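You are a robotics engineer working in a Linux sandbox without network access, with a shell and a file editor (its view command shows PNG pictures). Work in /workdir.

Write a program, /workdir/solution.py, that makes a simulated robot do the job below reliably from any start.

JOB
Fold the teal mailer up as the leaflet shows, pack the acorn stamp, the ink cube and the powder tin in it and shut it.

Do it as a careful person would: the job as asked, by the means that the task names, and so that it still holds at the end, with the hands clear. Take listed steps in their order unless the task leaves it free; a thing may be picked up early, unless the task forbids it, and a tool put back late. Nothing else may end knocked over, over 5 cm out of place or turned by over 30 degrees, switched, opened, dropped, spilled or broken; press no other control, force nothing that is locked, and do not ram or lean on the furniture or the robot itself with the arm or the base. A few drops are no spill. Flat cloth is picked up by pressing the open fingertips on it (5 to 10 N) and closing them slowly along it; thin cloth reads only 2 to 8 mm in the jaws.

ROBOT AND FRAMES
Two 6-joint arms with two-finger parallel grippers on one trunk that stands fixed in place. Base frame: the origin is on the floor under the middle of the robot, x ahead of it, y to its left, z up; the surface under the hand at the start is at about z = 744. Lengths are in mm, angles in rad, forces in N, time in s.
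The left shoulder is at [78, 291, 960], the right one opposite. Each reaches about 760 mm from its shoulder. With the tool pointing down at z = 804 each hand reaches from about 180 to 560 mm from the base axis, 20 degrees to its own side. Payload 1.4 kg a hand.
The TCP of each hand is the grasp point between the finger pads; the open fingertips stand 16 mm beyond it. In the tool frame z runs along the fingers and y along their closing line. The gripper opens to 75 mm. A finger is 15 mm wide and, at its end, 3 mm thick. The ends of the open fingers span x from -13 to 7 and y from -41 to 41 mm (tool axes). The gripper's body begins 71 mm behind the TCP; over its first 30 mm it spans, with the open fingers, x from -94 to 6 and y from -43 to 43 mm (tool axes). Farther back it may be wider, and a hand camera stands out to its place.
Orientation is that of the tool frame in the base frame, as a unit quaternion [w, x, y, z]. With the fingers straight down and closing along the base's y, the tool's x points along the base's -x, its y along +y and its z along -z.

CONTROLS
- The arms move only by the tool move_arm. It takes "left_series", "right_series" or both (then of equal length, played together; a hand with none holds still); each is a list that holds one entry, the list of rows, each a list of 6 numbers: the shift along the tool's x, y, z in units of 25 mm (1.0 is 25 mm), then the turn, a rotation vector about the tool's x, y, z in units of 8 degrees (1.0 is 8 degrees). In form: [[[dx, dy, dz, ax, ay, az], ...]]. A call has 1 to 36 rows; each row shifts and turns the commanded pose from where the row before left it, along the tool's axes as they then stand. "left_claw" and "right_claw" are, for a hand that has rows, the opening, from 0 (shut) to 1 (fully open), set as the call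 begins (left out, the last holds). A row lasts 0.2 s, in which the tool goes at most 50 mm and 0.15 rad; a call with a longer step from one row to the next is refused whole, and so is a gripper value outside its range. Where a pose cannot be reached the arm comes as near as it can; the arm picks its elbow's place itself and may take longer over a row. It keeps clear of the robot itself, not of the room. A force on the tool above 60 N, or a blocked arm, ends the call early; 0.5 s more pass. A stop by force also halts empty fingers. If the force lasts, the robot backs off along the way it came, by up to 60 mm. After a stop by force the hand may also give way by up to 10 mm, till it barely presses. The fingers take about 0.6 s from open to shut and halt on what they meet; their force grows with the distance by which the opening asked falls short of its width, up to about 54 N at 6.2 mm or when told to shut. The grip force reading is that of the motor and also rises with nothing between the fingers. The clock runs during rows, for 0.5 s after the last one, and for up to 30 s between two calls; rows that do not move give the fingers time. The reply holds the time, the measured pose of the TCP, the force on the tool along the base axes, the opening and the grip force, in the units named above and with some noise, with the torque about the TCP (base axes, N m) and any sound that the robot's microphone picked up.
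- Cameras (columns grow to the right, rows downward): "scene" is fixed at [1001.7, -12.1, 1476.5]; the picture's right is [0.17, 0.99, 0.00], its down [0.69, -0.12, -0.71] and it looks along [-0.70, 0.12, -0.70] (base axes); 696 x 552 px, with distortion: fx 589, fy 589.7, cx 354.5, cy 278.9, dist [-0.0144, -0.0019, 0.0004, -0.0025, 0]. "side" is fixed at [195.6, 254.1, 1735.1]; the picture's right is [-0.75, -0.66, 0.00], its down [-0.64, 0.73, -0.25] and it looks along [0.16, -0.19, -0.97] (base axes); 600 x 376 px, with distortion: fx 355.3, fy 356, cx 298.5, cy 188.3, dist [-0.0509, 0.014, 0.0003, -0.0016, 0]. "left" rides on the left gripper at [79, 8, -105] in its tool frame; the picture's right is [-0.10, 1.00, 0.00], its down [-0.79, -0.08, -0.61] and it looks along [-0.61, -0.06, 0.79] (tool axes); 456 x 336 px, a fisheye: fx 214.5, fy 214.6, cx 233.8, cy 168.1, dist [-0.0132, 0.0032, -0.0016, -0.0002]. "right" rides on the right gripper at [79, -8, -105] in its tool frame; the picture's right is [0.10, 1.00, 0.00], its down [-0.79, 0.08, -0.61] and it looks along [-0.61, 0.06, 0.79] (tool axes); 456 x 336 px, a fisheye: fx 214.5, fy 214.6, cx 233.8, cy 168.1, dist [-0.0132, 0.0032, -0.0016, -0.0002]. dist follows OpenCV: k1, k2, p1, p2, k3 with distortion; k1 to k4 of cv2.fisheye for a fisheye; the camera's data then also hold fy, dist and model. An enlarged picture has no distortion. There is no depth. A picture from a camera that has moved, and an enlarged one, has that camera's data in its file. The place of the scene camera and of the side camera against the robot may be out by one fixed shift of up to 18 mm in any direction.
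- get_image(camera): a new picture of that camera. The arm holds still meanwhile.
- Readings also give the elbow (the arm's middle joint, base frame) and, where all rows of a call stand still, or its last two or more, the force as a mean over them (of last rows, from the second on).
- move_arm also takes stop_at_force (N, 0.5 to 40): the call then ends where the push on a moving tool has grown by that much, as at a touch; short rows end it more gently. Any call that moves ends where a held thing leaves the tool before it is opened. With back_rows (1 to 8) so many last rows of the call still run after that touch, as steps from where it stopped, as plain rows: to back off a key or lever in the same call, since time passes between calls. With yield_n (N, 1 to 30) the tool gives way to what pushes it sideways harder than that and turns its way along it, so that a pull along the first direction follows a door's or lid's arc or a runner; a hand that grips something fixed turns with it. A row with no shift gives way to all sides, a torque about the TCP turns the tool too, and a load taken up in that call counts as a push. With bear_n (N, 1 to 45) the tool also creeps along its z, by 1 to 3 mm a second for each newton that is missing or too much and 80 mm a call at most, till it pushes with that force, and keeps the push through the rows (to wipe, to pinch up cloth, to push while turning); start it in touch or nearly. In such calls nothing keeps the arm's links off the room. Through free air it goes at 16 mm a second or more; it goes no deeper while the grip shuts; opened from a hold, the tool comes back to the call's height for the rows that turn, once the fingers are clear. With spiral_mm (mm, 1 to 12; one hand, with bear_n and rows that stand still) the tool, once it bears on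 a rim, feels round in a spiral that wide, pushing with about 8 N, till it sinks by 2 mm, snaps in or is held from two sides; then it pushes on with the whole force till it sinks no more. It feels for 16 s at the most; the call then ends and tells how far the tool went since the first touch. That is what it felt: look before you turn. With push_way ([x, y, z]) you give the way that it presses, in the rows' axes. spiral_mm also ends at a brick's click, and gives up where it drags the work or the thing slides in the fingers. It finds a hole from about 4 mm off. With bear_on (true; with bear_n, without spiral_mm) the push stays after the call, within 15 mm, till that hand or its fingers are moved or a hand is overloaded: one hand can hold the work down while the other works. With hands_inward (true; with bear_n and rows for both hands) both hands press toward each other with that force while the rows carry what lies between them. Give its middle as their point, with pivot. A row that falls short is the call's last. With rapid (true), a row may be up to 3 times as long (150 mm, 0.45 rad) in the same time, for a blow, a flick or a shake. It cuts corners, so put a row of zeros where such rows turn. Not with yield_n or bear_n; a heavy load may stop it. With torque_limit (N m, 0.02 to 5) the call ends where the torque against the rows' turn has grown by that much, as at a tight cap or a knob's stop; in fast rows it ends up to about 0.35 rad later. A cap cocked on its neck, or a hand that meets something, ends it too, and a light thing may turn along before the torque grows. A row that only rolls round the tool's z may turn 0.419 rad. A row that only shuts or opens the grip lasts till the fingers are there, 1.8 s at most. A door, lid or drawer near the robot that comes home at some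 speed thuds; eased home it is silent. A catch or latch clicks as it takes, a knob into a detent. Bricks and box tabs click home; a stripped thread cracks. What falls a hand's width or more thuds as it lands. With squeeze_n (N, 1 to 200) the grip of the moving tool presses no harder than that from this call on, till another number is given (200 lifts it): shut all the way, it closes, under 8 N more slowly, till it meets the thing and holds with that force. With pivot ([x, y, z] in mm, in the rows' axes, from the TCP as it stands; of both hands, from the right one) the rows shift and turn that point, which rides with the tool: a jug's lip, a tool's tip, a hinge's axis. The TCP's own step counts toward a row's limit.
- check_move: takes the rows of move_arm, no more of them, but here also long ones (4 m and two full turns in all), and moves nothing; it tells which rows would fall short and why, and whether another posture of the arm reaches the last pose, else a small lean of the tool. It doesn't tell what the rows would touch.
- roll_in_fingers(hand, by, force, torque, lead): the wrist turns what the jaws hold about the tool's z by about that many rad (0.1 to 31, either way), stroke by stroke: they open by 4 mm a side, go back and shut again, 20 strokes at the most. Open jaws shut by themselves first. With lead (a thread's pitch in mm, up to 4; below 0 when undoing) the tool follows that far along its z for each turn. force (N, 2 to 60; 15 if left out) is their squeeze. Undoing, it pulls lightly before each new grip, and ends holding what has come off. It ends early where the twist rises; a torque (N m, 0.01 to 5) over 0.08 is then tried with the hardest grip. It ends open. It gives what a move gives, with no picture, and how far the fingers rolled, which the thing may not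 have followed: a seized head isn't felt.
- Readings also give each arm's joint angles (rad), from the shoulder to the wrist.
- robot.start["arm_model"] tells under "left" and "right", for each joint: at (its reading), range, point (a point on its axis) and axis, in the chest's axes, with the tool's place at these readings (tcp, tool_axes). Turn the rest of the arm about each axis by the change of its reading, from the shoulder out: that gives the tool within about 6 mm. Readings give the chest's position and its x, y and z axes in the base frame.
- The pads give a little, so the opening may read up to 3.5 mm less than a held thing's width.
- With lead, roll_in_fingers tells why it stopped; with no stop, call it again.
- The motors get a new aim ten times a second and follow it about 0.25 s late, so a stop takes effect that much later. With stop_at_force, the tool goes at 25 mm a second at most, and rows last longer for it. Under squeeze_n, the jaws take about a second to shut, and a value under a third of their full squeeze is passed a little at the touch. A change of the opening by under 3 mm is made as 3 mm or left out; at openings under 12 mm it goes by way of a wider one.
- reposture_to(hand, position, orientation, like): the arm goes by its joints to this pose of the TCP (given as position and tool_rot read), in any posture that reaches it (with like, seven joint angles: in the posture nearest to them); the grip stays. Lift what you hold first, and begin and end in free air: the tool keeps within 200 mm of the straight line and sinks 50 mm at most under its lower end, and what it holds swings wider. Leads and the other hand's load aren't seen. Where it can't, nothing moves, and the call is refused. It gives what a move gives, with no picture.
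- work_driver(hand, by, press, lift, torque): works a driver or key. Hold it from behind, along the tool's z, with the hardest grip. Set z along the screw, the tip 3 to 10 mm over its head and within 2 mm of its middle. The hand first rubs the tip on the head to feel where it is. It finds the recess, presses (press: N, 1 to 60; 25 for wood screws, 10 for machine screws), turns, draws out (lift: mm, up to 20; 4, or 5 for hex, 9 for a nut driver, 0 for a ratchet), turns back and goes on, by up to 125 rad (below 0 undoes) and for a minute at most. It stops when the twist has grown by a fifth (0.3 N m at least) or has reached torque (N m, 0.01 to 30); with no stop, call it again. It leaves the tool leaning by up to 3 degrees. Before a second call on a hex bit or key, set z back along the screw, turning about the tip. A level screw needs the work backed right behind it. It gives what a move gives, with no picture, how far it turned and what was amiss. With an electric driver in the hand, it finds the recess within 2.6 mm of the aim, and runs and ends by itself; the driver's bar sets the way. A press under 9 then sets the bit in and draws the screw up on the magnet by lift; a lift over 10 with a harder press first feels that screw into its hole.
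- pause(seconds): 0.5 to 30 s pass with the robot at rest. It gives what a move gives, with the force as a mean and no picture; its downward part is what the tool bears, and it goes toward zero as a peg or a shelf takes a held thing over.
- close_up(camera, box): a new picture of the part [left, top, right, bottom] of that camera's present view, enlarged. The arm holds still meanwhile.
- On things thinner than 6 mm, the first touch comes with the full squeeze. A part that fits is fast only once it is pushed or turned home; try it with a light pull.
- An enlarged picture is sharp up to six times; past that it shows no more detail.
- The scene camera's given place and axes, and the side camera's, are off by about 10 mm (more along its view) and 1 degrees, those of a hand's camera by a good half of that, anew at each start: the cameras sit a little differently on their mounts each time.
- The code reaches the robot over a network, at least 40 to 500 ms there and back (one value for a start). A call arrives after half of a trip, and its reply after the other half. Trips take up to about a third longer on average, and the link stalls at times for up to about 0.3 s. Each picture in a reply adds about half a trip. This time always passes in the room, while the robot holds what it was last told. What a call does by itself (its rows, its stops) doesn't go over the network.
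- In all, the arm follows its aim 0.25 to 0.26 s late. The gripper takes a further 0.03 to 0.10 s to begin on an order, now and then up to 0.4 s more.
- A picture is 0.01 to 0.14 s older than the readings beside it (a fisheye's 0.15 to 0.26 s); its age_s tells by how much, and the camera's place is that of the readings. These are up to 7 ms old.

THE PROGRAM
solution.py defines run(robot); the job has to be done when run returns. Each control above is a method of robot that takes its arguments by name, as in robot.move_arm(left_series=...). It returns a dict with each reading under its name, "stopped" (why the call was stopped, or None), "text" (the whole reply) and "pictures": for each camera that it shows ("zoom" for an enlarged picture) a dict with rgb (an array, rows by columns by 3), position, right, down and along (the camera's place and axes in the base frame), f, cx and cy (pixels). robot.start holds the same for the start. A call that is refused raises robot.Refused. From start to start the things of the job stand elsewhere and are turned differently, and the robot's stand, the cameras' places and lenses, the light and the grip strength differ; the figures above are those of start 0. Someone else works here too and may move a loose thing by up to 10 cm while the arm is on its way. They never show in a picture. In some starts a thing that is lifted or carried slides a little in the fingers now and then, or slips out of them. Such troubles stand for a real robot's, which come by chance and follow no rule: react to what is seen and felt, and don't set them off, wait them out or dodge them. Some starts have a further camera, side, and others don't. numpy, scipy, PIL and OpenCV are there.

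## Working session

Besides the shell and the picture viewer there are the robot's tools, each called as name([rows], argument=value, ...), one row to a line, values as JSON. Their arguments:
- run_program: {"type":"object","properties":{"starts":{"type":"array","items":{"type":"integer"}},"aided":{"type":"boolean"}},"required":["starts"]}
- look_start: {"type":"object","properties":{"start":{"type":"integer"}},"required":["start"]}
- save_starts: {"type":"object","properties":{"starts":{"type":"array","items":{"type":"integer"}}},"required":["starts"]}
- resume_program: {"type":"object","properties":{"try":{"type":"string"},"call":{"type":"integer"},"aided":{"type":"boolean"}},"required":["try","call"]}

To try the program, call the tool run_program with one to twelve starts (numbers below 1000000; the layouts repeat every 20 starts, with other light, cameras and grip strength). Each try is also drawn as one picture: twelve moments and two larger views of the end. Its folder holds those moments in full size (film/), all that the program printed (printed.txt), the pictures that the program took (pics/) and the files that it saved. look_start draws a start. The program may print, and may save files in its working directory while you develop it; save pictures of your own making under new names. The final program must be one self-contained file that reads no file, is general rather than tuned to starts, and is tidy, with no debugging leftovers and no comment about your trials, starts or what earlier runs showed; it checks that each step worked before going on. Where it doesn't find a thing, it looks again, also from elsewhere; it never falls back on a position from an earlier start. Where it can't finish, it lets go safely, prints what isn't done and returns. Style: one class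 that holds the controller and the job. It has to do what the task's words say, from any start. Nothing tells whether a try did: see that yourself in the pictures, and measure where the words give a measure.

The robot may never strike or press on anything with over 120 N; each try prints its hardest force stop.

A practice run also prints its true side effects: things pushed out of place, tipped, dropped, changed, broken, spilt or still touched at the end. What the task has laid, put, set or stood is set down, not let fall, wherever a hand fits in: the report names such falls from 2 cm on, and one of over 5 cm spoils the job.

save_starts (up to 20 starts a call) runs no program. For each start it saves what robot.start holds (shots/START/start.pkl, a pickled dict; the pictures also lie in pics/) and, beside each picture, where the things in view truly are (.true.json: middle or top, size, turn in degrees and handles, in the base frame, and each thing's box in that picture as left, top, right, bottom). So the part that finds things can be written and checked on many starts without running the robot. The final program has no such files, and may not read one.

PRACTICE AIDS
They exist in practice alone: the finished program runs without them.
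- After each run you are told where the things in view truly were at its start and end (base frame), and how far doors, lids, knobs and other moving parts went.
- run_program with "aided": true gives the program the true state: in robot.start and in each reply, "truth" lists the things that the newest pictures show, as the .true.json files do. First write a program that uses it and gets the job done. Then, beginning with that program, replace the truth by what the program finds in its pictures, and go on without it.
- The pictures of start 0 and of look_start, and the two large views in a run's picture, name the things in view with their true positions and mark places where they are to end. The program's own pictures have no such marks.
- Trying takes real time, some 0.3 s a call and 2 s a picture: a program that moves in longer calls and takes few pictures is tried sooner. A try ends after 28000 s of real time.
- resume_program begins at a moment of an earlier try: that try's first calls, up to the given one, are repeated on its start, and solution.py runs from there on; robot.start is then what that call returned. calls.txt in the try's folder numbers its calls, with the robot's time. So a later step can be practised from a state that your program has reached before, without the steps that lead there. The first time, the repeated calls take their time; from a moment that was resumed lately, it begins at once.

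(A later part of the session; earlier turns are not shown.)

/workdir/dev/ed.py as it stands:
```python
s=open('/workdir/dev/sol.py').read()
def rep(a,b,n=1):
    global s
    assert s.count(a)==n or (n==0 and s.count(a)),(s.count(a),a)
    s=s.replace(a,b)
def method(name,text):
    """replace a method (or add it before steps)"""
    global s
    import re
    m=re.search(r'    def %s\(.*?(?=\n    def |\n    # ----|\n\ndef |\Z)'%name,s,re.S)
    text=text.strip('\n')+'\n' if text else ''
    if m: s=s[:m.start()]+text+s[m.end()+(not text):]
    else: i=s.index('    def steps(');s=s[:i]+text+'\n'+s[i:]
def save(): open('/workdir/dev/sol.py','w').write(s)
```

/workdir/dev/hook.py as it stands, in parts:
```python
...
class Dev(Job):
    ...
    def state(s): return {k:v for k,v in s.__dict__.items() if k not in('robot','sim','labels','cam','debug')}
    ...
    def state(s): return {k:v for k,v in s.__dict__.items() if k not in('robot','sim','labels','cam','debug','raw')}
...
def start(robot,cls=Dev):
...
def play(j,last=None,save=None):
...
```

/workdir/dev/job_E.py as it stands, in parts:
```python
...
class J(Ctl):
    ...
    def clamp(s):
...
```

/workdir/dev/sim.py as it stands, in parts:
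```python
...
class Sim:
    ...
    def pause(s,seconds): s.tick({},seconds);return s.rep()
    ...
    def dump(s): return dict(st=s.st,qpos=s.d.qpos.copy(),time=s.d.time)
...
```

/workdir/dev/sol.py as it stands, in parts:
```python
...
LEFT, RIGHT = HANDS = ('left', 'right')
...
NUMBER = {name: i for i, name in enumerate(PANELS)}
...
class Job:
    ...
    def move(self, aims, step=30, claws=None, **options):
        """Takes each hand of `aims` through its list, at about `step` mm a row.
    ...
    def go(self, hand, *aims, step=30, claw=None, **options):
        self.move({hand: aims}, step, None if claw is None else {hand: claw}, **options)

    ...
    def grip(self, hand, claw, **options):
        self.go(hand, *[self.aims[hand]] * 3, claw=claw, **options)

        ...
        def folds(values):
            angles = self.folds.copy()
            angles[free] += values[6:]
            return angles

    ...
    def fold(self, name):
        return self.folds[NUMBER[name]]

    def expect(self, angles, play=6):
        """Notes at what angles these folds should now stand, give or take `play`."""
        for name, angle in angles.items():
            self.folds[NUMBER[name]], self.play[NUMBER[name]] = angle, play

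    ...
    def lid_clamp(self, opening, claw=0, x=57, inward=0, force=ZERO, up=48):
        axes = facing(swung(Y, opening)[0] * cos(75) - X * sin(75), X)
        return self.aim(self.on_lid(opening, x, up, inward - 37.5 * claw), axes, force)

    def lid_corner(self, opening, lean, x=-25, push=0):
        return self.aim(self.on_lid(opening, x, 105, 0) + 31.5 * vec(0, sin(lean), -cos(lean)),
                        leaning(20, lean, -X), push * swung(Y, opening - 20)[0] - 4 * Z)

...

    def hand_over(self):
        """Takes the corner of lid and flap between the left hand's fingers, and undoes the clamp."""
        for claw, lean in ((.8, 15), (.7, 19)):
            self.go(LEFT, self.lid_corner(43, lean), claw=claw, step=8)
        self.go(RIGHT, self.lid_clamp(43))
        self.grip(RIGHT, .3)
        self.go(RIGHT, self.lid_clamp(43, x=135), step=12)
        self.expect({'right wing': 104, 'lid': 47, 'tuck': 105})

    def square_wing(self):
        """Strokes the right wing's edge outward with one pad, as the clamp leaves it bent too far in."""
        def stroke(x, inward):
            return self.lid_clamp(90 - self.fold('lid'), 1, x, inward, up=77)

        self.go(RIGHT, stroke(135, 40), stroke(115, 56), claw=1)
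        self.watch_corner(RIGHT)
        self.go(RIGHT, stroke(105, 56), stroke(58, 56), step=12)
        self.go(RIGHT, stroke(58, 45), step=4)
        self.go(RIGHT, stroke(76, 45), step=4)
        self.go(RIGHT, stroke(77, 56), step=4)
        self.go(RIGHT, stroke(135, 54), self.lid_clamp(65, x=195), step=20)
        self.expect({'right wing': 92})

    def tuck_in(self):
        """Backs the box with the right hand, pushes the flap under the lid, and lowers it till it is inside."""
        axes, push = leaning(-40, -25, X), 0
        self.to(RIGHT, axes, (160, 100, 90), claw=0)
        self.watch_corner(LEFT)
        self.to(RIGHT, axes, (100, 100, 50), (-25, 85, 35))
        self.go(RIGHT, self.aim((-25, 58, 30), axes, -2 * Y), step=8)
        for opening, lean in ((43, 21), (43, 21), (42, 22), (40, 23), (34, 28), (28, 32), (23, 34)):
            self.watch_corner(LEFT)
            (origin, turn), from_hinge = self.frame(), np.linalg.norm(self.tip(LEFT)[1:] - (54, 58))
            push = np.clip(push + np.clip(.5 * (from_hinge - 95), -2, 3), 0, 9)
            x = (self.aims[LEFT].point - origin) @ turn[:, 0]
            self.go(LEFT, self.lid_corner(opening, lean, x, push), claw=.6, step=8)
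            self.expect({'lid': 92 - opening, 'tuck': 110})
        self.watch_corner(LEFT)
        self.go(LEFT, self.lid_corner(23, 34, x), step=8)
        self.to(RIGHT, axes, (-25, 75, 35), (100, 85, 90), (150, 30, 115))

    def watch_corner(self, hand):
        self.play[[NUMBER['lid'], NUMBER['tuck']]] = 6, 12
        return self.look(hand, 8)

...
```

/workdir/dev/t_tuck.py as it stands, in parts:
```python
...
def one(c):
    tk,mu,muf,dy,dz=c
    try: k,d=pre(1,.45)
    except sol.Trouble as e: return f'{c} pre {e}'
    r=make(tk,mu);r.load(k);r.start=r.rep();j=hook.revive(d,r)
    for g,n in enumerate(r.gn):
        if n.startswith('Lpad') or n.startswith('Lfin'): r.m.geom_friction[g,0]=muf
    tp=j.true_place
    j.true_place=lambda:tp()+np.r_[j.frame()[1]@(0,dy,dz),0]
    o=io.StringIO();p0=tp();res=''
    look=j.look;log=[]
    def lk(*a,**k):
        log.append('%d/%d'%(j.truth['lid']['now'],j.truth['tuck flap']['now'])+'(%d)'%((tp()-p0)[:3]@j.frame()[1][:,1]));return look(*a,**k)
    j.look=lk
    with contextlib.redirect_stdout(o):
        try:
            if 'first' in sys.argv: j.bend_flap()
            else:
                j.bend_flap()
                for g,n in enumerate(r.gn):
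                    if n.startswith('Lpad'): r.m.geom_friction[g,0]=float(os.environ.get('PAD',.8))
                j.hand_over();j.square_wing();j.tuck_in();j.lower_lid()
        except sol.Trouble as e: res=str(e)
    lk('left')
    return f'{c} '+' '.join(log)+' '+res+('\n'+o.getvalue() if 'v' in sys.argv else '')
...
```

```bash
cd /workdir/dev && sed -i 's/from_hinge - 95/from_hinge - 79/' sol.py; for p in .5 .65 1; do PAD=$p C='[(1,.2,1,0,0),(1,.4,1,0,0)]' python t_tuck.py | cut -c1-200; done;  PAD=.5 C='[(1,.2,1,0,0)]' python t_tuck.py v | cut -c1-160
```

```text
(1, 0.2, 1, 0, 0) 45/0(0) 47/89(0) 49/98(9) 52/89(15) 54/85(12) 58/88(16) 57/94(20) 56/104(23) 57/112(23) 60/115(23) 60/119(23) 60/122(23) 37/61(25) 
(1, 0.4, 1, 0, 0) 45/0(0) 47/89(0) 47/104(7) 48/101(9) 48/100(8) 51/106(8) 51/107(10) 51/113(13) 51/120(13) 51/123(13) 51/125(13) 55/126(13) 44/57(5) 
(1, 0.2, 1, 0, 0) 45/0(0) 47/89(0) 47/101(8) 49/97(11) 51/94(9) 54/99(11) 54/101(15) 53/107(19) 53/117(19) 59/118(19) 63/118(19) 65/118(19) 86/91(22) 
(1, 0.4, 1, 0, 0) 45/0(0) 47/89(0) 46/104(6) 47/102(9) 48/101(8) 50/110(6) 50/111(8) 49/115(10) 50/121(10) 50/124(10) 53/124(10) 57/124(10) 43/56(0) 
(1, 0.2, 1, 0, 0) 45/0(0) 47/89(0) 47/102(7) 48/99(10) 49/97(8) 50/105(10) 51/107(14) 50/112(17) 50/120(17) 56/121(17) 61/121(17) 66/119(17) 52/55(18) 
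(1, 0.4, 1, 0, 0) 45/0(0) 47/89(0) 47/104(6) 48/102(9) 48/101(8) 49/109(7) 49/111(8) 49/116(10) 49/122(10) 54/123(10) 60/120(10) 65/118(10) 44/55(4) 
(1, 0.2, 1, 0, 0) 45/0(0) 47/89(0) 49/98(9) 52/89(15) 54/85(12) 58/88(16) 57/94(20) 56/104(23) 57/112(23) 60/115(23) 60/119(23) 60/122(23) 37/61(25) 
 1480 R 57 16 89 e 0 -3 -2 F 2 1 10 g4 | l=45 {Rpad+/l:8 Rfin+/l:8 Rpad-/l:12 Rfin-/l:10 liw/llw:2 Rpad+/rlw:19 Rfin+/rlw:8 Rpad-/rlw:8 Rfin-/rlw:8}
 1485 L -26 -62 126 e -1 -3 1 F 0 3 7 g75 | l=47 tf=49 {Lpad-/tf:7}
 1488 L -26 -52 103 e -1 -4 0 F -1 1 8 g75 | tf=90
 1502 L -27 -21 98 e -2 -6 -1 F -1 0 7 g60 | tf=96 X=373 {Lpad+/l:3}
 1502 L -26 -18 98 e -1 -5 -2 F 0 1 5 g53 | tf=104
 1503 R 61 24 88 e 4 5 -3 F 1 0 -2 g4 | Y=135
 1504 R 61 20 82 e 4 1 -9 F 2 0 -2 g23 | rlw=138 X=376 Y=139
 1505 R 134 19 91 e -1 0 0 F -2 0 -2 g22 | l=49 tf=99 rlw=90 X=379 Y=134
 1515 R 60 -16 95 e 2 1 1 F 2 -1 -1 g75 GIVE 2 5 |  {Rpad+/rlw:1}
 1516 R 60 -12 96 e 2 -2 -6 F 1 1 0 g75 | tf=97 X=381 {Rpad+/tf:0}
 1517 R 75 -12 100 e -1 -3 -3 F -2 -1 -3 g75 | tf=95 rlw=87 X=384 {riw/rlw:1}
 1518 R 78 -17 97 e 1 -1 2 F 1 1 2 g75 GIVE 2 5 | l=51 tf=92
 1519 GIVE 2 4 | 
 1525 R 161 99 90 e 1 -1 0 F 1 1 0 g0 GIVE 0 12 | tf=90
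 1527 R -24 84 36 e 1 -1 1 F 2 -2 1 g0 GIVE 1 21 | l=53
 1528 R -23 59 31 e 2 1 1 F 0 4 0 g0 GIVE 5 20 | l=55 tf=86 X=381 Y=136 {Rfin+/bw:3}
 1534 L -32 -28 92 e -7 -17 -8 F 0 -8 5 g45 | l=59 tf=89 X=385 Y=138 yaw=-87 Px=-55
 1534 L -32 -25 92 e -11 -13 -8 F -1 -8 3 g45 | tf=94 X=389 Y=141 yaw=-92
 1534 L -29 -22 92 e -12 -9 -7 F -1 -9 5 g45 | l=57 tf=104 X=392 Y=143 yaw=-94 {Rpad-/bw:3}
 1534 L -26 -22 91 e -11 -7 -5 F -1 -8 6 g45 | tf=113
 1534 L -24 -23 84 e -9 -5 -5 F -3 -4 3 g45 | l=60 tf=115
 1534 L -21 -22 80 e -6 0 -1 F -3 -5 4 g45 | tf=119
 1534 L -20 -20 76 e -5 5 3 F -3 -5 5 g45 | tf=123 {Lpad+/l:1}
 1537 L -20 -26 72 e -5 -1 -1 F -2 -2 6 g46 | l=65 tf=119 X=390 {Lpad+/l:9}
 1538 GIVE 0 16 | 
 1548 R 80 -3 100 e 0 0 2 F 5 -1 4 g75 |  {Rpad+/fw:3}
 1549 R 51 9 102 e -11 5 23 F 5 -3 10 g75 | l=70 tf=97 X=409 Y=169 yaw=-97 Ix=-8 Px=-57 {Rpad+/fw:10 fw/tf:1}
 1550 L -17 -30 86 e -2 0 0 F -2 1 -1 g50 | l=62 tf=83 X=411 Ay=-2 {Lpad-/fw:1}
 1551 L -195 -29 167 e 0 1 1 F 4 -1 0 g50 | l=53 tf=61 {Rpad-/l:1}
 1552 R 44 12 102 e -18 10 38 F 4 -1 20 g75 | X=419 Y=174 yaw=-100 {Rpad+/fw:14}
 1553 R 139 -5 131 e -1 0 1 F -3 0 -2 g75 | l=38 X=395 Y=133 yaw=-103 {riw/rlw:0}
```

```bash
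cd /workdir/dev && sed -i 's/from_hinge - 79/from_hinge - 84/; s/swung(Y, opening - 20)\[0\]/swung(Y, opening)[0]/' sol.py; for p in .4 .5 .65 1; do PAD=$p C='[(1,.2,1,0,0),(1,.4,1,0,0)]' python t_tuck.py | cut -c1-200; done;  PAD=.5 C='[(1,.4,1,0,0)]' python t_tuck.py v | cut -c1-160 | tail -22
```

```text
(1, 0.2, 1, 0, 0) 45/0(0) 47/89(0) 55/77(20) 59/63(30) 59/64(23) 61/83(27) 60/88(28) 60/94(29) 62/97(29) 67/98(29) 71/98(29) 75/98(30) 90/89(39) 
(1, 0.4, 1, 0, 0) 45/0(0) 47/89(0) 47/103(8) 49/99(11) 50/97(9) 54/101(9) 54/102(10) 55/103(11) 57/104(12) 62/106(13) 67/106(14) 70/106(14) 76/95(20) 
(1, 0.2, 1, 0, 0) 45/0(0) 47/89(0) 49/98(9) 52/89(15) 54/85(12) 59/86(15) 59/89(18) 59/95(20) 61/97(20) 66/97(20) 71/98(20) 74/98(21) 90/89(26) 
(1, 0.4, 1, 0, 0) 45/0(0) 47/89(0) 47/104(7) 48/101(9) 48/100(8) 52/105(8) 52/106(8) 53/106(8) 55/107(9) 60/108(10) 65/108(11) 69/108(13) 76/95(18) 
(1, 0.2, 1, 0, 0) 45/0(0) 47/89(0) 47/101(8) 49/97(11) 51/94(9) 55/97(11) 55/98(14) 56/99(17) 58/100(19) 63/102(20) 68/102(20) 72/102(22) 90/89(26) 
(1, 0.4, 1, 0, 0) 45/0(0) 47/89(0) 46/104(6) 47/102(9) 48/101(8) 50/108(7) 50/109(7) 51/109(7) 53/109(7) 58/109(7) 63/109(8) 67/109(9) 75/96(15) 
(1, 0.2, 1, 0, 0) 45/0(0) 47/89(0) 47/102(7) 48/99(10) 49/97(8) 51/104(10) 52/104(12) 53/104(15) 54/104(18) 60/105(21) 65/105(23) 69/104(27) 90/89(31) 
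(1, 0.4, 1, 0, 0) 45/0(0) 47/89(0) 47/104(6) 48/102(9) 48/101(8) 49/108(6) 50/108(6) 51/109(7) 53/109(7) 58/109(8) 63/109(9) 67/108(11) 75/95(18) 
 1504 R 61 19 82 e 4 0 -9 F 2 0 -2 g23 | rlw=138 X=375 Y=138 yaw=-81
 1505 R 134 19 91 e -1 0 0 F -2 0 -2 g22 | tf=104 rlw=90 Y=135
 1516 R 58 -12 98 e 0 -4 -7 F -1 -1 -3 g75 | X=377 {Rpad+/tf:2}
 1517 R 75 -11 101 e -1 -4 -4 F -3 0 -2 g75 | rlw=87 X=379 {Rpad+/rlw:1 riw/rlw:1}
 1518 R 77 -15 98 e 0 0 1 F 1 1 2 g75 | tf=102
 1525 GIVE 0 13 | 
 1527 GIVE 1 21 | 
 1528 R -24 62 31 e 1 4 1 F 0 5 0 g0 GIVE 5 20 | l=49 tf=100 {Rfin+/bw:3 Rfin+/l:1}
 1534 L -27 -26 95 e -1 -14 -5 F -1 -6 8 g46 | l=52 tf=106 X=377
 1534 L -26 -25 94 e -1 -13 -6 F 0 -5 7 g46 | 
 1534 L -27 -24 92 e -2 -12 -7 F 0 -3 6 g45 | l=54
 1534 L -27 -25 90 e -2 -10 -6 F 0 -3 5 g45 | tf=108 yaw=-83
 1534 L -27 -27 82 e -3 -8 -6 F 0 -3 4 g45 | l=61 X=379 {riw/rlw:0}
 1534 L -27 -28 76 e -4 -6 -5 F -2 -5 6 g45 | l=65 Y=137
 1534 L -28 -28 70 e -5 -3 -3 F -2 -6 7 g46 | l=69 X=381 yaw=-85 {riw/rlw:0}
 1537 L -27 -31 69 e -4 -6 -4 F 1 -4 5 g46 | 
 1538 R 149 30 115 e -1 0 0 F -3 7 1 g0 GIVE 0 17 | l=71
 1548 R 81 -3 98 e 1 0 0 F 3 0 2 g75 | tf=106
 1549 R 63 4 79 e 1 0 0 F 4 -1 3 g75 | tf=104 X=383 {Rpad+/fw:2 Rpad-/l:1}
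 1550 L -22 -30 87 e 0 0 0 F -1 2 -2 g50 | tf=97 X=385 Y=139 {Lpad-/fw:3 fw/tf:2}
 1552 R 57 6 75 e -5 4 11 F 1 -1 10 g75 | l=76 X=388 Y=144 {Rpad-/l:10}
```

```bash
cd /workdir/dev && grep '^== 18' ../runs/086_start14[147]/out.txt; grep '^== ' ../runs/086_start150/out.txt | tail -2; sed -n '/def flush/,/def shot/p' sim.py | head -30; ./devmode
```

```text
../runs/086_start141/out.txt:== 18 shut the lid, from call 381
../runs/086_start144/out.txt:== 18 shut the lid, from call 450
../runs/086_start147/out.txt:== 18 shut the lid, from call 383
== 7 square the walls, from call 222
== 8 raise the left side, from call 231
    def flush(s):
        o=' '.join([f'{k}:{v:.0f}' for k,v in s.con.items() if k not in getattr(s,'prev',{}) or v>2*s.prev[k]+3]+sorted(s.warn));s.prev=s.con;s.con={};s.warn=set();return o
    def pause(s,seconds): s.tick({},seconds);return s.rep()
    def get_image(s,**k): return dict(s.rep(),pictures=dict(s.base['pictures'],zoom=s.base['pictures']['scene']))
    close_up=get_image
    def draw(s,az=-60,el=25,W=520,span=520):
        m,d=s.m,s.d;C=d.body('p').xpos*1e3+[0,0,90];R=d.body('p').xmat.reshape(3,3);a=np.arctan2(R[1,0],R[0,0])+np.radians(az);e=np.radians(el)
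        n=np.array([np.cos(a)*np.cos(e),np.sin(a)*np.cos(e),np.sin(e)]);u=np.array([-np.sin(a),np.cos(a),0]);B=np.array([u,np.cross(u,n),n])*W/span
        im=np.full((W*4//5,W,3),235,'u1');zb=np.full(im.shape[:2],-1e9);ball=Rot.random(40,1).apply([1,0,0])
        for g in range(1,m.ngeom):
            z=m.geom_size[g];ty=m.geom_type[g];i=m.geom_dataid[g]
            P=m.mesh_vert[m.mesh_vertadr[i]:][:m.mesh_vertnum[i]] if ty==7 else np.array([(a,b,c) for a in(-1,1) for b in(-1,1) for c in(-1,1)])*z if ty==6 else np.vstack([(ball*z[0] if ty==3 else [(z[0]*np.cos(t),z[0]*np.sin(t),0) for t in np.arange(16)*np.pi/8])+np.array([0,0,k*z[1]]) for k in(-1,1)])
            P=((P@d.geom_xmat[g].reshape(3,3).T+d.geom_xpos[g])*1e3-C)@B.T+[W/2,W*.4,0];hull=ConvexHull(P)
            c=np.array({'L':(90,90,200),'R':(200,130,90)}.get(s.gn[g][0],(130+sum(map(ord,s.gn[g]))*37%90,210,60)))
            for f,q in zip(hull.simplices,hull.equations):
                if q[2]<.02: continue
                lo=np.clip(P[f,:2].min(0),0,[W,W*.8]).astype(int);hi=np.clip(P[f,:2].max(0)+2,0,[W,W*.8]).astype(int)
                if (hi<=lo).any(): continue
                k=np.zeros((hi-lo)[::-1],'u1');cv2.fillConvexPoly(k,np.round((P[f,:2]-lo)*16).astype('i4'),1,shift=4);Y,X=np.nonzero(k);X+=lo[0];Y+=lo[1]
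                D=np.clip(-(q[0]*X+q[1]*Y+q[3])/q[2],P[f,2].min(),P[f,2].max());ok=D>zb[Y,X];zb[Y[ok],X[ok]]=D[ok];im[Y[ok],X[ok]]=c*(.55+.45*(q[:3]@unit([.4,-.7,.6])))
        return im
    def shot(s,tag='',views=((-60,25),),**k):
```

```bash
cd /workdir/dev && cat > exp.py <<'E'
from hook import *
class D2(Dev):
    mid=False
    def raise_lid(s): s.mid or super().raise_lid()
    def fold_right_wing(s): s.mid or super().fold_right_wing()
    def fold_left_wing(s): s.mid or super().fold_left_wing()
    def bend_flap(s):
        if s.mid: s.mid=False;s.folds[NUMBER['lid']]=s.keep;return
        super().bend_flap();s.readings=s.robot.pause(seconds=.5);d=s.state();d.update(mid=True,keep=s.fold('lid'),folds=s.folds.copy());d['folds'][NUMBER['lid']]=0
        pickle.dump(d,open(f'ck_{s.n}_{s.readings["clock"]}.pkl','wb'));print('== hand over from call',s.n)
def run(robot): play(start(robot,D2))
E
```

```text
(no output)
```

resume_program(try="086_start141", call=381, aided=true)

```text
start 141: the program ran to its end; ended at 918 s after 103 calls; force stops 0; side effects: none; picture: runs/087_start141/film.png
truly, at the start (base frame, mm): teal mailer middle [273.0, 65.0, 748.0], turned -84.0 degrees; acorn stamp middle [418.0, -196.0, 765.0], turned 77.0 degrees; teal mailer inside top [277.0, 65.0, 750.0], turned -84.0 degrees; ink cube middle [488.0, -216.0, 764.0], turned 63.0 degrees; powder tin middle [555.0, -246.0, 763.0], turned 81.0 degrees; teal mailer front wall middle [191.0, 57.0, 748.0], turned to 0.0 degrees (shut 90.0, open 0.0); teal mailer back wall middle [356.0, 73.0, 748.0], turned to -0.0 degrees (shut 90.0, open 0.0); teal mailer right outer wall middle [285.0, -60.0, 748.0], turned to -0.0 degrees (shut 90.0, open 0.0);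 teal mailer right front ear middle [203.0, -59.0, 748.0], turned to -0.0 degrees (shut 90.0, open 0.0); teal mailer right back ear middle [366.0, -43.0, 748.0], turned to 0.0 degrees (shut 90.0, open 0.0); teal mailer left outer wall middle [261.0, 189.0, 748.0], turned to -0.0 degrees (shut 90.0, open 0.0); teal mailer right wall top middle [288.0, -92.0, 748.0], turned to 0.0 degrees (shut 90.0, open 0.0); teal mailer left front ear middle [181.0, 172.0, 748.0], turned to -0.0 degrees (shut 90.0, open 0.0); teal mailer left back ear middle [343.0, 188.0, 748.0], turned to 0.0 degrees (shut 90.0, open 0.0); teal mailer lid middle [437.0, 81.0, 748.0], turned to -0.0 degrees (shut 90.0, open 0.0); teal mailer left wall top middle [258.0, 221.0, 748.0], turned to 0.0 degrees (shut 90.0, open 0.0)
truly, at the end (base frame, mm): teal mailer middle [413.0, 168.0, 748.0], turned -102.0 degrees; acorn stamp middle [400.0, 119.0, 760.0], turned 167.0 degrees; ink cube middle [404.0, 158.0, 759.0], turned 169.0 degrees; powder tin middle [420.0, 211.0, 758.0], turned 158.0 degrees; teal mailer left wall top middle [433.0, 259.0, 807.0], turned to 80.8 degrees (shut 90.0, open 0.0); teal mailer left front ear middle [403.0, 265.0, 776.0], turned to 89.5 degrees (shut 90.0, open 0.0); teal mailer left outer wall middle [433.0, 262.0, 778.0], turned to 89.6 degrees (shut 90.0, open 0.0); teal mailer left lid wing middle [432.0, 251.0, 783.0], turned to 88.9 degrees (shut 90.0, open 0.0); teal mailer left inner wall middle [432.0, 255.0, 779.0], turned to 98.4 degrees (shut 90.0, open 0.0); teal mailer front wall middle [360.0, 180.0, 777.0], turned to 89.3 degrees (shut 90.0, open 0.0); teal mailer tuck flap middle [363.0, 179.0, 776.0], turned to 88.0 degrees (shut 90.0, open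 0.0); teal mailer lid middle [414.0, 168.0, 804.0], turned to 91.5 degrees (shut 90.0, open 0.0); stamp set parts board middle [491.0, -219.0, 751.0], turned 71.0 degrees; teal mailer back wall middle [465.0, 157.0, 778.0], turned to 91.0 degrees (shut 90.0, open 0.0); teal mailer right wall top middle [394.0, 78.0, 807.0], turned to 83.8 degrees (shut 90.0, open 0.0); teal mailer right lid wing middle [397.0, 90.0, 783.0], turned to 103.1 degrees (shut 90.0, open 0.0)
truly, parts that move: teal mailer front wall turns from 90 (shut) to 0 (open) degrees: 0 at the start, 0 to 160.1 on the way, 89.3 at the end; teal mailer back wall turns from 90 (shut) to 0 (open) degrees: -0 at the start, -0.1 to 158.1 on the way, 91 at the end; teal mailer right outer wall turns from 90 (shut) to 0 (open) degrees: -0 at the start, -0 to 90.4 on the way, 89.5 at the end; teal mailer right front ear turns from 90 (shut) to 0 (open) degrees: -0 at the start, -74.6 to 169.8 on the way, 89.5 at the end; teal mailer right back ear turns from 90 (shut) to 0 (open) degrees: 0 at the start, -68.7 to 161.5 on the way, 89.5 at the end; teal mailer left outer wall turns from 90 (shut) to 0 (open) degrees: -0 at the start, -0.1 to 90.4 on the way, 89.6 at the end; teal mailer right wall top turns from 90 (shut) to 0 (open) degrees: 0 at the start, 0 to 135.3 on the way, 83.8 at the end; teal mailer left front ear turns from 90 (shut) to 0 (open) degrees: -0 at the start, -74.6 to 170.6 on the way, 89.5 at the end
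 1592#484 R 496 -35 185 e -2 1 -4 F 0 0 0 g10 | 
OK to 18 call 484 clock 917.6
```

```bash
cd /workdir && sed -n '/^== hand/,$p' runs/087_start141/out.txt | cut -c1-160 | head -44
```

```text
== hand over from call 431
 1502#432 L -26 -20 96 e -1 -5 -3 F 0 2 4 g60 | tf=97 X=385 yaw=-93
 1502#433 L -25 -17 96 e 0 -5 -3 F 0 2 3 g52 | tf=105
 1503#434 R 55 18 88 e -2 -1 -3 F 2 0 2 g6 | l=47 yaw=-96
 1504#435 R 56 17 85 e -1 -2 -6 F -1 1 -1 g23 | l=50 tf=99 rlw=149 X=390 yaw=-94 Ay=-2 Iy=-4 Py=2
 1505#436 R 134 20 89 e -1 1 -2 F -1 0 -3 g23 | l=52 tf=94 rlw=103 X=394 Px=-42 Py=0
 1513#437 R 112 -17 96 e -3 -2 -1 F 0 0 -2 g75 | tf=92
 1542 look64 R 0.60  d 14 3 0 0 tip 4 -15 0
 1515#439 R 57 -19 88 e -1 1 1 F 3 -2 2 g75 GIVE 0 8 | l=57 tf=75 X=408 Y=166 yaw=-99 Ay=-4 Iy=-6 Py=-2
 1516#440 R 56 -14 92 e -2 -1 -5 F 1 -1 -3 g75 GIVE 0 5 | tf=73 Y=169 Ax=49 Ix=12
 1517#441 R 74 -13 93 e -2 0 -3 F -2 0 -2 g75 | 
 1518#442 R 76 -19 85 e -1 0 -2 F -1 1 -2 g75 GIVE 0 7 | 
 1519#443 R 193 34 99 e -2 1 -3 F -1 1 -2 g75 GIVE 1 8 | 
 1525#444 R 159 99 89 e -1 -1 -1 F 3 -7 -1 g0 GIVE 0 10 | 
 1542 look65 L 0.23/0.85  d 11 32 0 -7 tip 37 -9 0 rw=92(103)
 1527#446 R -26 84 33 e -1 -1 -2 F 6 -7 2 g0 GIVE 1 23 | 
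 1528#447 R -26 51 28 e -1 -7 -2 F -3 4 0 g0 GIVE 1 22 | 
 1542 look66 L 0.80  d 1 1 0 0 tip 1 -1 0 rw=92(103)
 1534#449 L 13 -24 91 e -3 -13 -9 F 0 -3 2 g46 | l=59 tf=95 X=413
 1542 look67 L 0.80  d 6 3 0 -1 tip 5 -5 0 rw=92(103)
 1534#451 L 17 -22 91 e -3 -11 -9 F -1 -7 2 g46 | l=57 tf=104 yaw=-101 Ay=-2
 1542 look68 L 0.76  d 2 2 0 -1 tip 2 -2 0 rw=92(103)
 1534#453 L 20 -23 90 e -3 -10 -9 F -1 -4 5 g46 | tf=108 X=415
 1542 look69 L 0.76  d -2 -3 0 -2 tip -3 2 0 rw=92(103)
 1534#455 L 17 -23 88 e -3 -8 -8 F 0 -1 2 g46 | 
 1542 look70 L 0.76  d -1 0 0 0 tip 0 1 0 rw=92(103)
 1534#457 L 18 -24 83 e -2 -6 -6 F 0 -1 1 g45 | l=61
 1542 look71 L 0.83  d 0 -6 0 1 tip -7 -1 0 rw=92(103)
 1534#459 L 11 -27 75 e -1 -5 -5 F 0 -1 3 g45 | l=67
 1542 look72 L 0.55  d 0 -1 0 0 tip -1 0 0 t=112(109) rw=92(103)
 1534#461 L 10 -27 70 e -1 -2 -3 F -1 -2 6 g45 | l=70 tf=110
 1542 look73 L 0.63  d -1 1 0 0 tip 1 1 0 rw=92(103)
 1537#463 L 11 -27 69 e 0 -2 -3 F 0 0 3 g45 | 
 1538#464 R 151 30 111 e 1 0 -4 F -3 6 -1 g0 GIVE 1 20 | 
 1548#465 R 81 -5 97 e 1 -2 -1 F 2 -2 1 g75 | 
 1549#466 R 64 2 82 e 2 -2 3 F -1 0 2 g75 GIVE 4 7 | 
 1550#467 L 13 -30 85 e 2 0 -2 F -1 0 -1 g49 | fw=88 tf=102 Y=171 Ax=51
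 1551#468 L -167 -30 167 e 2 0 0 F 2 -3 -2 g49 | 
 1552#469 R 61 1 59 e -1 -1 -5 F 3 -2 8 g75 | l=92 tf=88 X=413 Y=168
 1553#470 R 137 -5 128 e -3 0 -2 F -2 1 -2 g75 | llw=89
 1570#471 R 1 -40 108 e 1 0 -2 F 8 -3 0 g0 | 
 1571#472 R 1 -43 60 e 1 -1 -1 F 0 -1 23 g0 | 
 1573#474 R -1 -42 64 e -1 0 3 F 6 -2 6 g0 | Px=-44
 1573#475 R -2 -44 143 e -2 -2 -3 F 4 -2 -1 g0 GIVE 0 7 | 
```

resume_program(try="086_start144", call=450, aided=true)

```text
start 144: the program ran to its end; ended at 971 s after 107 calls; force stops 0; side effects: none; picture: runs/088_start144/film.png
truly, at the start (base frame, mm): teal mailer middle [251.0, 174.0, 749.0], turned -63.0 degrees; acorn stamp middle [490.0, -180.0, 766.0], turned -143.0 degrees; teal mailer inside top [255.0, 176.0, 750.0], turned -63.0 degrees; ink cube middle [449.0, -119.0, 764.0], turned -157.0 degrees; powder tin middle [418.0, -51.0, 765.0], turned -139.0 degrees; teal mailer right outer wall middle [308.0, 63.0, 749.0], turned to -0.0 degrees (shut 90.0, open 0.0); teal mailer right back ear middle [377.0, 108.0, 749.0], turned to 0.0 degrees (shut 90.0, open 0.0); teal mailer back wall middle [325.0, 212.0, 749.0], turned to -0.0 degrees (shut 90.0, open 0.0); teal mailer right wall top middle [323.0, 34.0, 749.0], turned to 0.0 degrees (shut 90.0, open 0.0); teal mailer right front ear middle [232.0, 34.0, 749.0], turned to -0.0 degrees (shut 90.0, open 0.0); teal mailer right inner wall middle [338.0, 6.0, 749.0], turned to 0.0 degrees (shut 90.0, open 0.0); teal mailer front wall middle [178.0, 136.0, 749.0], turned to 0.0 degrees (shut 90.0, open 0.0); teal mailer right lid wing middle [446.0, 156.0, 749.0], turned to 0.0 degrees (shut 90.0, open 0.0); teal mailer lid middle [397.0, 250.0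, 749.0], turned to -0.0 degrees (shut 90.0, open 0.0); teal mailer left back ear middle [271.0, 315.0, 749.0], turned to 0.0 degrees (shut 90.0, open 0.0); teal mailer left outer wall middle [194.0, 285.0, 749.0], turned to -0.0 degrees (shut 90.0, open 0.0)
truly, at the end (base frame, mm): teal mailer middle [343.0, 175.0, 749.0], turned -85.0 degrees; acorn stamp middle [335.0, 222.0, 760.0], turned -83.0 degrees; teal mailer inside top [347.0, 176.0, 750.0], turned -85.0 degrees; ink cube middle [344.0, 175.0, 759.0], turned -83.0 degrees; powder tin middle [348.0, 127.0, 760.0], turned -76.0 degrees; teal mailer left wall top middle [335.0, 268.0, 807.0], turned to 80.8 degrees (shut 90.0, open 0.0); teal mailer left outer wall middle [334.0, 271.0, 778.0], turned to 89.6 degrees (shut 90.0, open 0.0); teal mailer left lid wing middle [336.0, 260.0, 783.0], turned to 88.9 degrees (shut 90.0, open 0.0); teal mailer left inner wall middle [335.0, 264.0, 779.0], turned to 98.4 degrees (shut 90.0, open 0.0); teal mailer left back ear middle [364.0, 270.0, 776.0], turned to 89.5 degrees (shut 90.0, open 0.0); teal mailer lid middle [344.0, 175.0, 804.0], turned to 91.4 degrees (shut 90.0, open 0.0); teal mailer front wall middle [289.0, 170.0, 778.0], turned to 89.3 degrees (shut 90.0, open 0.0); teal mailer tuck flap middle [292.0, 171.0, 777.0], turned to 88.2 degrees (shut 90.0, open 0.0); stamp set parts board middle [455.0, -125.0, 752.0], turned -148.0 degrees; teal mailer back wall middle [396.0, 180.0, 778.0], turned to 91.1 degrees (shut 90.0, open 0.0); teal mailer right wall top middle [352.0, 83.0, 807.0], turned to 82.5 degrees (shut 90.0, open 0.0)
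truly, parts that move: teal mailer right outer wall turns from 90 (shut) to 0 (open) degrees: -0 at the start, -0 to 90.4 on the way, 89.6 at the end; teal mailer right back ear turns from 90 (shut) to 0 (open) degrees: 0 at the start, -78.9 to 167.8 on the way, 89.5 at the end; teal mailer back wall turns from 90 (shut) to 0 (open) degrees: -0 at the start, -0 to 161.5 on the way, 91.1 at the end; teal mailer right wall top turns from 90 (shut) to 0 (open) degrees: 0 at the start, 0 to 100.8 on the way, 82.5 at the end; teal mailer right front ear turns from 90 (shut) to 0 (open) degrees: -0 at the start, -77.5 to 167.2 on the way, 89.5 at the end; teal mailer right inner wall turns from 90 (shut) to 0 (open) degrees: 0 at the start, 0 to 107.4 on the way, 96.8 at the end; teal mailer front wall turns from 90 (shut) to 0 (open) degrees: 0 at the start, 0 to 161.2 on the way, 89.3 at the end; teal mailer right lid wing turns from 90 (shut) to 0 (open) degrees: 0 at the start, -1.5 to 172 on the way, 89 at the end
 1592#557 R 472 -77 183 e -2 1 -1 F 0 -1 -1 g10 | 
OK to 18 call 557 clock 971.1
```

```bash
cd /workdir && sed -n '/^== hand/,$p' runs/088_start144/out.txt | cut -c1-160 | head -42; echo; grep -E '^ 15(0[1-9]|1[0-9])[# ]' runs/086_start147/out.txt | cut -c1-150
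```

```text
== hand over from call 504
 1502#505 L -27 -20 98 e -2 -5 -1 F 0 1 5 g60 | tf=100 X=344
 1502#506 L -28 -16 98 e -3 -3 -2 F 2 2 2 g51 | tf=109
 1503#507 R 57 17 90 e 0 -2 -1 F -1 1 0 g6 | yaw=-84 Ax=-44
 1504#508 R 58 18 89 e 1 -1 -2 F 0 -1 -2 g23 | rlw=156
 1505#509 R 134 20 93 e -1 1 2 F -1 1 3 g23 GIVE 3 5 | rlw=103 l=48 tf=105 X=347 yaw=-82
 1513#510 R 116 -16 99 e 1 -1 2 F 1 0 1 g74 GIVE 3 6 | 
 1542 look71 R 0.58  d 7 1 0 0 tip 0 -6 0
 1515#512 R 57 -16 95 e -1 1 3 F 2 -1 2 g74 GIVE 0 9 | 
 1516#513 R 58 -12 98 e 0 -1 -3 F -1 0 0 g75 GIVE 0 8 | 
 1517#514 R 76 -11 98 e 0 -1 -3 F 0 1 0 g74 GIVE 0 7 | rlw=88 Ay=-4 Iy=0
 1518#515 R 76 -16 94 e -1 1 2 F 0 0 -1 g74 GIVE 0 9 | 
 1519#516 R 195 34 102 e 0 0 1 F 0 -1 -1 g74 GIVE 3 8 | tf=103 Ax=-46
 1525#517 R 159 101 93 e -1 1 3 F 3 -8 0 g0 GIVE 0 7 | 
 1542 look72 L 0.75  d 1 -1 0 1 tip -1 0 0 rw=92(88)
 1527#519 R -27 85 40 e -2 0 5 F 5 -8 0 g0 GIVE 0 18 | 
 1528#520 R -27 62 37 e -2 4 7 F -4 9 2 g0 GIVE 5 17 | l=50 X=341 yaw=-84
 1542 look73 L 0.74  d -6 0 0 -2 tip 1 5 0 rw=92(88)
 1534#522 L -28 -23 95 e -4 -12 -5 F 1 -1 1 g43 | l=53 tf=110 Iy=2
 1542 look74 L 0.71  d -2 -1 0 -1 tip 0 1 0 rw=92(88)
 1534#524 L -28 -22 95 e -4 -11 -5 F 1 0 3 g43 | 
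 1542 look75 L 0.70  d 0 0 0 0 tip 1 0 0 rw=92(88)
 1534#526 L -28 -22 94 e -4 -10 -5 F 1 0 1 g44 | 
 1542 look76 L 0.72  d 0 0 0 0 tip 0 0 0 rw=92(88)
 1534#528 L -27 -23 92 e -3 -9 -4 F 2 1 3 g44 | l=55
 1542 look77 L 0.58  d 1 -1 0 1 tip -1 -1 0 rw=92(88)
 1534#530 L -29 -26 84 e -4 -8 -5 F 1 -1 2 g44 | l=60
 1542 look78 L 0.73  d -1 0 0 -1 tip 1 1 0 t=107(111) rw=92(88)
 1534#532 L -27 -28 77 e -3 -6 -3 F 2 1 2 g44 | l=65
 1542 look79 L 0.71  d 0 0 0 0 tip 0 0 0 t=105(111) rw=92(88)
 1534#534 L -28 -30 70 e -3 -5 -3 F 3 1 3 g44 | l=71
 1542 look80 L 0.69  d -1 1 0 0 tip 1 1 0 t=104(109) rw=92(88)
 1537#536 L -27 -30 70 e -2 -5 -3 F 1 0 4 g44 | 
 1538#537 R 149 30 116 e -1 0 1 F -3 6 0 g0 GIVE 0 12 | 
 1548#538 R 79 -2 100 e -1 1 2 F 3 -1 2 g75 | 
 1549#539 R 61 5 80 e -1 1 1 F 2 0 2 g75 | 
 1550#540 L -25 -31 88 e -1 -1 1 F 1 0 -2 g50 | l=68 tf=102
 1551#541 L -205 -31 168 e 0 -1 1 F 1 -1 -2 g50 | 
 1552#542 R 64 0 59 e 2 -2 -5 F 1 -1 5 g75 | l=91 tf=88 llw=89 X=343 Y=175 Ax=-48 Ix=0
 1553#543 R 139 -4 132 e -1 1 2 F -3 1 -2 g75 | 
 1570#544 R -1 -39 113 e -1 1 3 F 5 -3 -1 g0 | 
 1571#545 R 10 -47 53 e 10 -5 -8 F -2 1 14 g0 | 

 1501#433 L -26 -18 96 e -1 -3 -3 F 0 2 6 g60 | tf=100 X=387
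 1501#434 L -27 -13 96 e -2 -1 -4 F 0 1 4 g53 | tf=113 Py=-2
 1502#435 R 58 18 90 e 1 -1 -1 F 0 1 0 g5 | tf=110 X=385 yaw=-85 Iy=-2
 1503#436 R 58 18 89 e 1 -1 -1 F 1 -1 -2 g22 | rlw=155
 1504#437 R 136 19 93 e 1 0 2 F -1 2 -2 g22 | rlw=103
 1512#438 R 116 -16 100 e 1 -1 3 F 0 -1 2 g75 | 
 1513 look71 R 0.59  d 3 1 0 -1 tip 0 -2 0
 1514#440 R 58 -18 97 e 0 -1 2 F 0 -1 -3 g75 GIVE 4 6 | 
 1515#441 R 58 -10 103 e 0 -2 0 F 0 -1 1 g75 | 
 1516#442 R 76 -8 102 e 0 1 -1 F 0 -1 0 g75 | 
 1517#443 R 76 -16 95 e -1 1 0 F 0 1 -4 g75 | 
 1518#444 R 196 33 101 e 1 -1 0 F -1 -2 0 g75 | 
```

```bash
cd /workdir/dev && python - <<'E'
import sys
sys.path.insert(0,'/workdir/dev')
from ed import *
method('hand_over','''    def hand_over(self):
        """Takes the corner of lid and flap between the left hand's fingers, and undoes the clamp."""
        for claw, lean in ((.8, 15), (.7, 19)):
            self.go(LEFT, self.lid_corner(43, lean), claw=claw, step=8)
        self.move({LEFT: [self.lid_corner(47, 15)], RIGHT: [self.lid_clamp(47)]}, 8)
        self.grip(RIGHT, .3)
        self.go(RIGHT, self.lid_clamp(47, x=135), step=12)
        self.expect({'right wing': 104, 'lid': 44, 'tuck': 105})
''')
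method('square_wing','''    def square_wing(self):
        """Strokes the right wing's edge outward with one pad, as the clamp leaves it bent too far in."""
        def stroke(x, inward):
            return self.lid_clamp(max(40.5, 91 - self.fold('lid')), 1, x, inward, up=77)

        self.go(RIGHT, stroke(135, 40), stroke(115, 56), claw=1)
        self.watch_corner(RIGHT)
        self.go(RIGHT, stroke(105, 58), stroke(58, 58), step=12)
        self.go(RIGHT, stroke(58, 43), step=4)
        self.go(RIGHT, stroke(76, 43), step=4)
        self.go(RIGHT, stroke(77, 57), step=4)
        self.go(RIGHT, stroke(135, 55), self.lid_clamp(65, x=195), step=20)
        self.expect({'right wing': 92})
''')
rep("((43, 21), (43, 21), (42, 22), (40, 23), (34, 28)","((46, 18), (45, 19), (43, 21), (40, 23), (34, 28)",1)
save()
E
for p in .4 .5 .65 1; do PAD=$p C='[(1,.2,1,0,0),(1,.4,1,0,0)]' python t_tuck.py | cut -c1-200; done;  PAD=.5 C='[(1,.2,1,0,0)]' python t_tuck.py v | cut -c1-160 | sed -n 5,18p
```

```text
(1, 0.2, 1, 0, 0) 45/0(0) 47/89(0) 52/78(20) 55/68(29) 56/67(24) 58/83(27) 58/89(29) 60/93(31) 62/97(32) 67/98(32) 71/98(32) 75/98(33) 90/89(38) 
(1, 0.4, 1, 0, 0) 45/0(0) 47/89(0) 44/102(8) 46/96(13) 47/94(11) 52/100(11) 53/102(12) 55/102(13) 58/103(15) 63/104(15) 68/104(16) 71/105(17) 77/95(22) 
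(1, 0.2, 1, 0, 0) 45/0(0) 47/89(0) 46/97(10) 50/86(18) 52/82(14) 57/85(17) 58/89(19) 59/94(21) 61/97(22) 66/97(22) 71/98(22) 74/98(23) 90/89(27) 
(1, 0.4, 1, 0, 0) 45/0(0) 47/89(0) 43/103(7) 45/99(12) 46/97(10) 50/103(10) 51/104(10) 54/105(11) 56/105(12) 61/106(13) 66/106(14) 70/107(16) 76/95(21) 
(1, 0.2, 1, 0, 0) 45/0(0) 47/89(0) 44/101(9) 46/95(14) 48/92(10) 53/95(12) 54/95(16) 56/97(19) 59/98(21) 64/100(22) 69/100(22) 73/100(23) 90/89(28) 
(1, 0.4, 1, 0, 0) 45/0(0) 47/89(0) 43/104(7) 44/100(11) 45/99(10) 48/106(9) 50/107(9) 52/107(9) 54/107(10) 60/108(11) 65/108(12) 68/108(14) 75/96(20) 
(1, 0.2, 1, 0, 0) 45/0(0) 47/89(0) 44/102(8) 46/97(12) 46/95(10) 49/102(12) 51/102(15) 53/102(18) 56/102(22) 61/102(24) 66/102(26) 70/102(29) 90/89(34) 
(1, 0.4, 1, 0, 0) 45/0(0) 47/89(0) 43/103(7) 45/100(11) 45/99(10) 48/106(9) 49/106(9) 52/106(9) 54/107(10) 60/107(11) 65/107(13) 68/107(16) 76/95(22) 
 1502 L -27 -21 98 e -2 -6 -1 F -1 0 7 g60 | tf=96 X=373 {Lpad+/l:3}
 1502 L -26 -18 98 e -1 -5 -2 F 0 1 5 g53 | tf=104
 1503 L -28 -14 103 e -3 -4 -1 F 0 -3 5 g53 R 60 26 90 e 3 5 -3 F 0 0 -3 g4 | l=42 Y=135
 1504 R 61 22 84 e 4 0 -9 F 1 0 -2 g23 | rlw=138 X=376 Y=139
 1505 R 134 22 93 e -1 0 0 F -2 0 -2 g22 | l=46 tf=98 rlw=90 X=380 Y=134
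 1516 R 59 -8 100 e 1 -4 -8 F -1 -1 -4 g75 | tf=94 X=385 {Rpad+/tf:2}
 1517 R 75 -6 107 e -1 -2 -2 F -2 0 -1 g75 | l=48 tf=90 rlw=88 X=387 Y=136 yaw=-81 {Rpad+/rlw:1 riw/rlw:0}
 1518 R 77 -14 99 e 0 0 0 F -1 0 -2 g75 | tf=88
 1519 R 195 34 102 e 0 0 0 F -2 -3 1 g75 | l=50
 1525 R 161 99 90 e 1 -1 0 F 1 1 0 g0 GIVE 0 13 | tf=86
 1527 GIVE 1 23 | 
 1528 R -23 59 31 e 2 1 1 F 1 4 0 g0 GIVE 5 21 | l=52 tf=83 X=383 yaw=-83 Px=-55 {Rfin+/bw:3 Rfin+/l:1}
 1534 L -31 -30 95 e -7 -20 -8 F 0 -7 6 g45 | l=57 tf=85 X=386 Y=139 yaw=-86
 1534 L -31 -29 93 e -10 -19 -10 F 0 -7 5 g45 | tf=90 X=388 Y=141 yaw=-89
```

resume_program(try="087_start141", call=431, aided=true)

```text
start 141: the program ran to its end; ended at 946 s after 73 calls; force stops 0; side effects: none; picture: runs/089_start141/film.png
truly, at the start (base frame, mm): teal mailer middle [273.0, 65.0, 748.0], turned -84.0 degrees; acorn stamp middle [418.0, -196.0, 765.0], turned 77.0 degrees; teal mailer inside top [277.0, 65.0, 750.0], turned -84.0 degrees; ink cube middle [488.0, -216.0, 764.0], turned 63.0 degrees; powder tin middle [555.0, -246.0, 763.0], turned 81.0 degrees; teal mailer front wall middle [191.0, 57.0, 748.0], turned to 0.0 degrees (shut 90.0, open 0.0); teal mailer back wall middle [356.0, 73.0, 748.0], turned to -0.0 degrees (shut 90.0, open 0.0); teal mailer right outer wall middle [285.0, -60.0, 748.0], turned to -0.0 degrees (shut 90.0, open 0.0); teal mailer right front ear middle [203.0, -59.0, 748.0], turned to -0.0 degrees (shut 90.0, open 0.0); teal mailer right back ear middle [366.0, -43.0, 748.0], turned to 0.0 degrees (shut 90.0, open 0.0); teal mailer left outer wall middle [261.0, 189.0, 748.0], turned to -0.0 degrees (shut 90.0, open 0.0); teal mailer right wall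 top middle [288.0, -92.0, 748.0], turned to 0.0 degrees (shut 90.0, open 0.0); teal mailer left front ear middle [181.0, 172.0, 748.0], turned to -0.0 degrees (shut 90.0, open 0.0); teal mailer left back ear middle [343.0, 188.0, 748.0], turned to 0.0 degrees (shut 90.0, open 0.0); teal mailer lid middle [437.0, 81.0, 748.0], turned to -0.0 degrees (shut 90.0, open 0.0); teal mailer left wall top middle [258.0, 221.0, 748.0], turned to 0.0 degrees (shut 90.0, open 0.0)
truly, at the end (base frame, mm): teal mailer middle [472.0, 238.0, 748.0], turned -125.0 degrees; acorn stamp middle [437.0, 195.0, 760.0], turned 147.0 degrees; ink cube middle [457.0, 234.0, 759.0], turned 147.0 degrees; powder tin middle [494.0, 280.0, 758.0], turned 136.0 degrees; teal mailer tuck flap middle [426.0, 271.0, 860.0], turned to 52.0 degrees (shut 90.0, open 0.0); teal mailer front wall middle [428.0, 269.0, 777.0], turned to 90.6 degrees (shut 90.0, open 0.0); teal mailer lid middle [480.0, 232.0, 837.0], turned to 53.5 degrees (shut 90.0, open 0.0); teal mailer left lid wing middle [519.0, 309.0, 820.0], turned to 88.0 degrees (shut 90.0, open 0.0); teal mailer right lid wing middle [424.0, 174.0, 821.0], turned to 103.0 degrees (shut 90.0, open 0.0); teal mailer left wall top middle [525.0, 314.0, 807.0], turned to 80.8 degrees (shut 90.0, open 0.0); teal mailer right wall top middle [418.0, 163.0, 807.0], turned to 83.8 degrees (shut 90.0, open 0.0); teal mailer left inner wall middle [523.0, 311.0, 779.0], turned to 98.4 degrees (shut 90.0, open 0.0); teal mailer left outer wall middle [527.0, 317.0, 778.0], turned to 89.6 degrees (shut 90.0, open 0.0); stamp set parts board middle [491.0, -219.0, 751.0], turned 71.0 degrees; teal mailer right inner wall middle [420.0, 166.0, 779.0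], turned to 95.5 degrees (shut 90.0, open 0.0); teal mailer right outer wall middle [416.0, 160.0, 778.0], turned to 89.6 degrees (shut 90.0, open 0.0)
truly, parts that move: teal mailer front wall turns from 90 (shut) to 0 (open) degrees: 0 at the start, 0 to 90.6 on the way, 90.6 at the end; teal mailer back wall turns from 90 (shut) to 0 (open) degrees: -0 at the start, -0 to 91.3 on the way, 90.8 at the end; teal mailer right outer wall turns from 90 (shut) to 0 (open) degrees: -0 at the start, -0 to 90.4 on the way, 89.6 at the end; teal mailer right front ear turns from 90 (shut) to 0 (open) degrees: -0 at the start, -0 to -0 on the way, -0 at the end; teal mailer right back ear turns from 90 (shut) to 0 (open) degrees: 0 at the start, 0 to 0 on the way, 0 at the end; teal mailer left outer wall turns from 90 (shut) to 0 (open) degrees: -0 at the start, -0 to 89.6 on the way, 89.6 at the end; teal mailer right wall top turns from 90 (shut) to 0 (open) degrees: 0 at the start, 0 to 83.8 on the way, 83.8 at the end; teal mailer left front ear turns from 90 (shut) to 0 (open) degrees: -0 at the start, -0 to 89.5 on the way, 89.5 at the end
 1592#504 R 558 154 187 e 0 -2 -2 F 0 -1 0 g30 | 
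FAILED 18 shut the lid ["18:the lid doesn't stay shut", '18:the lid has sprung half open', '18:the lid has sprung half open']
```

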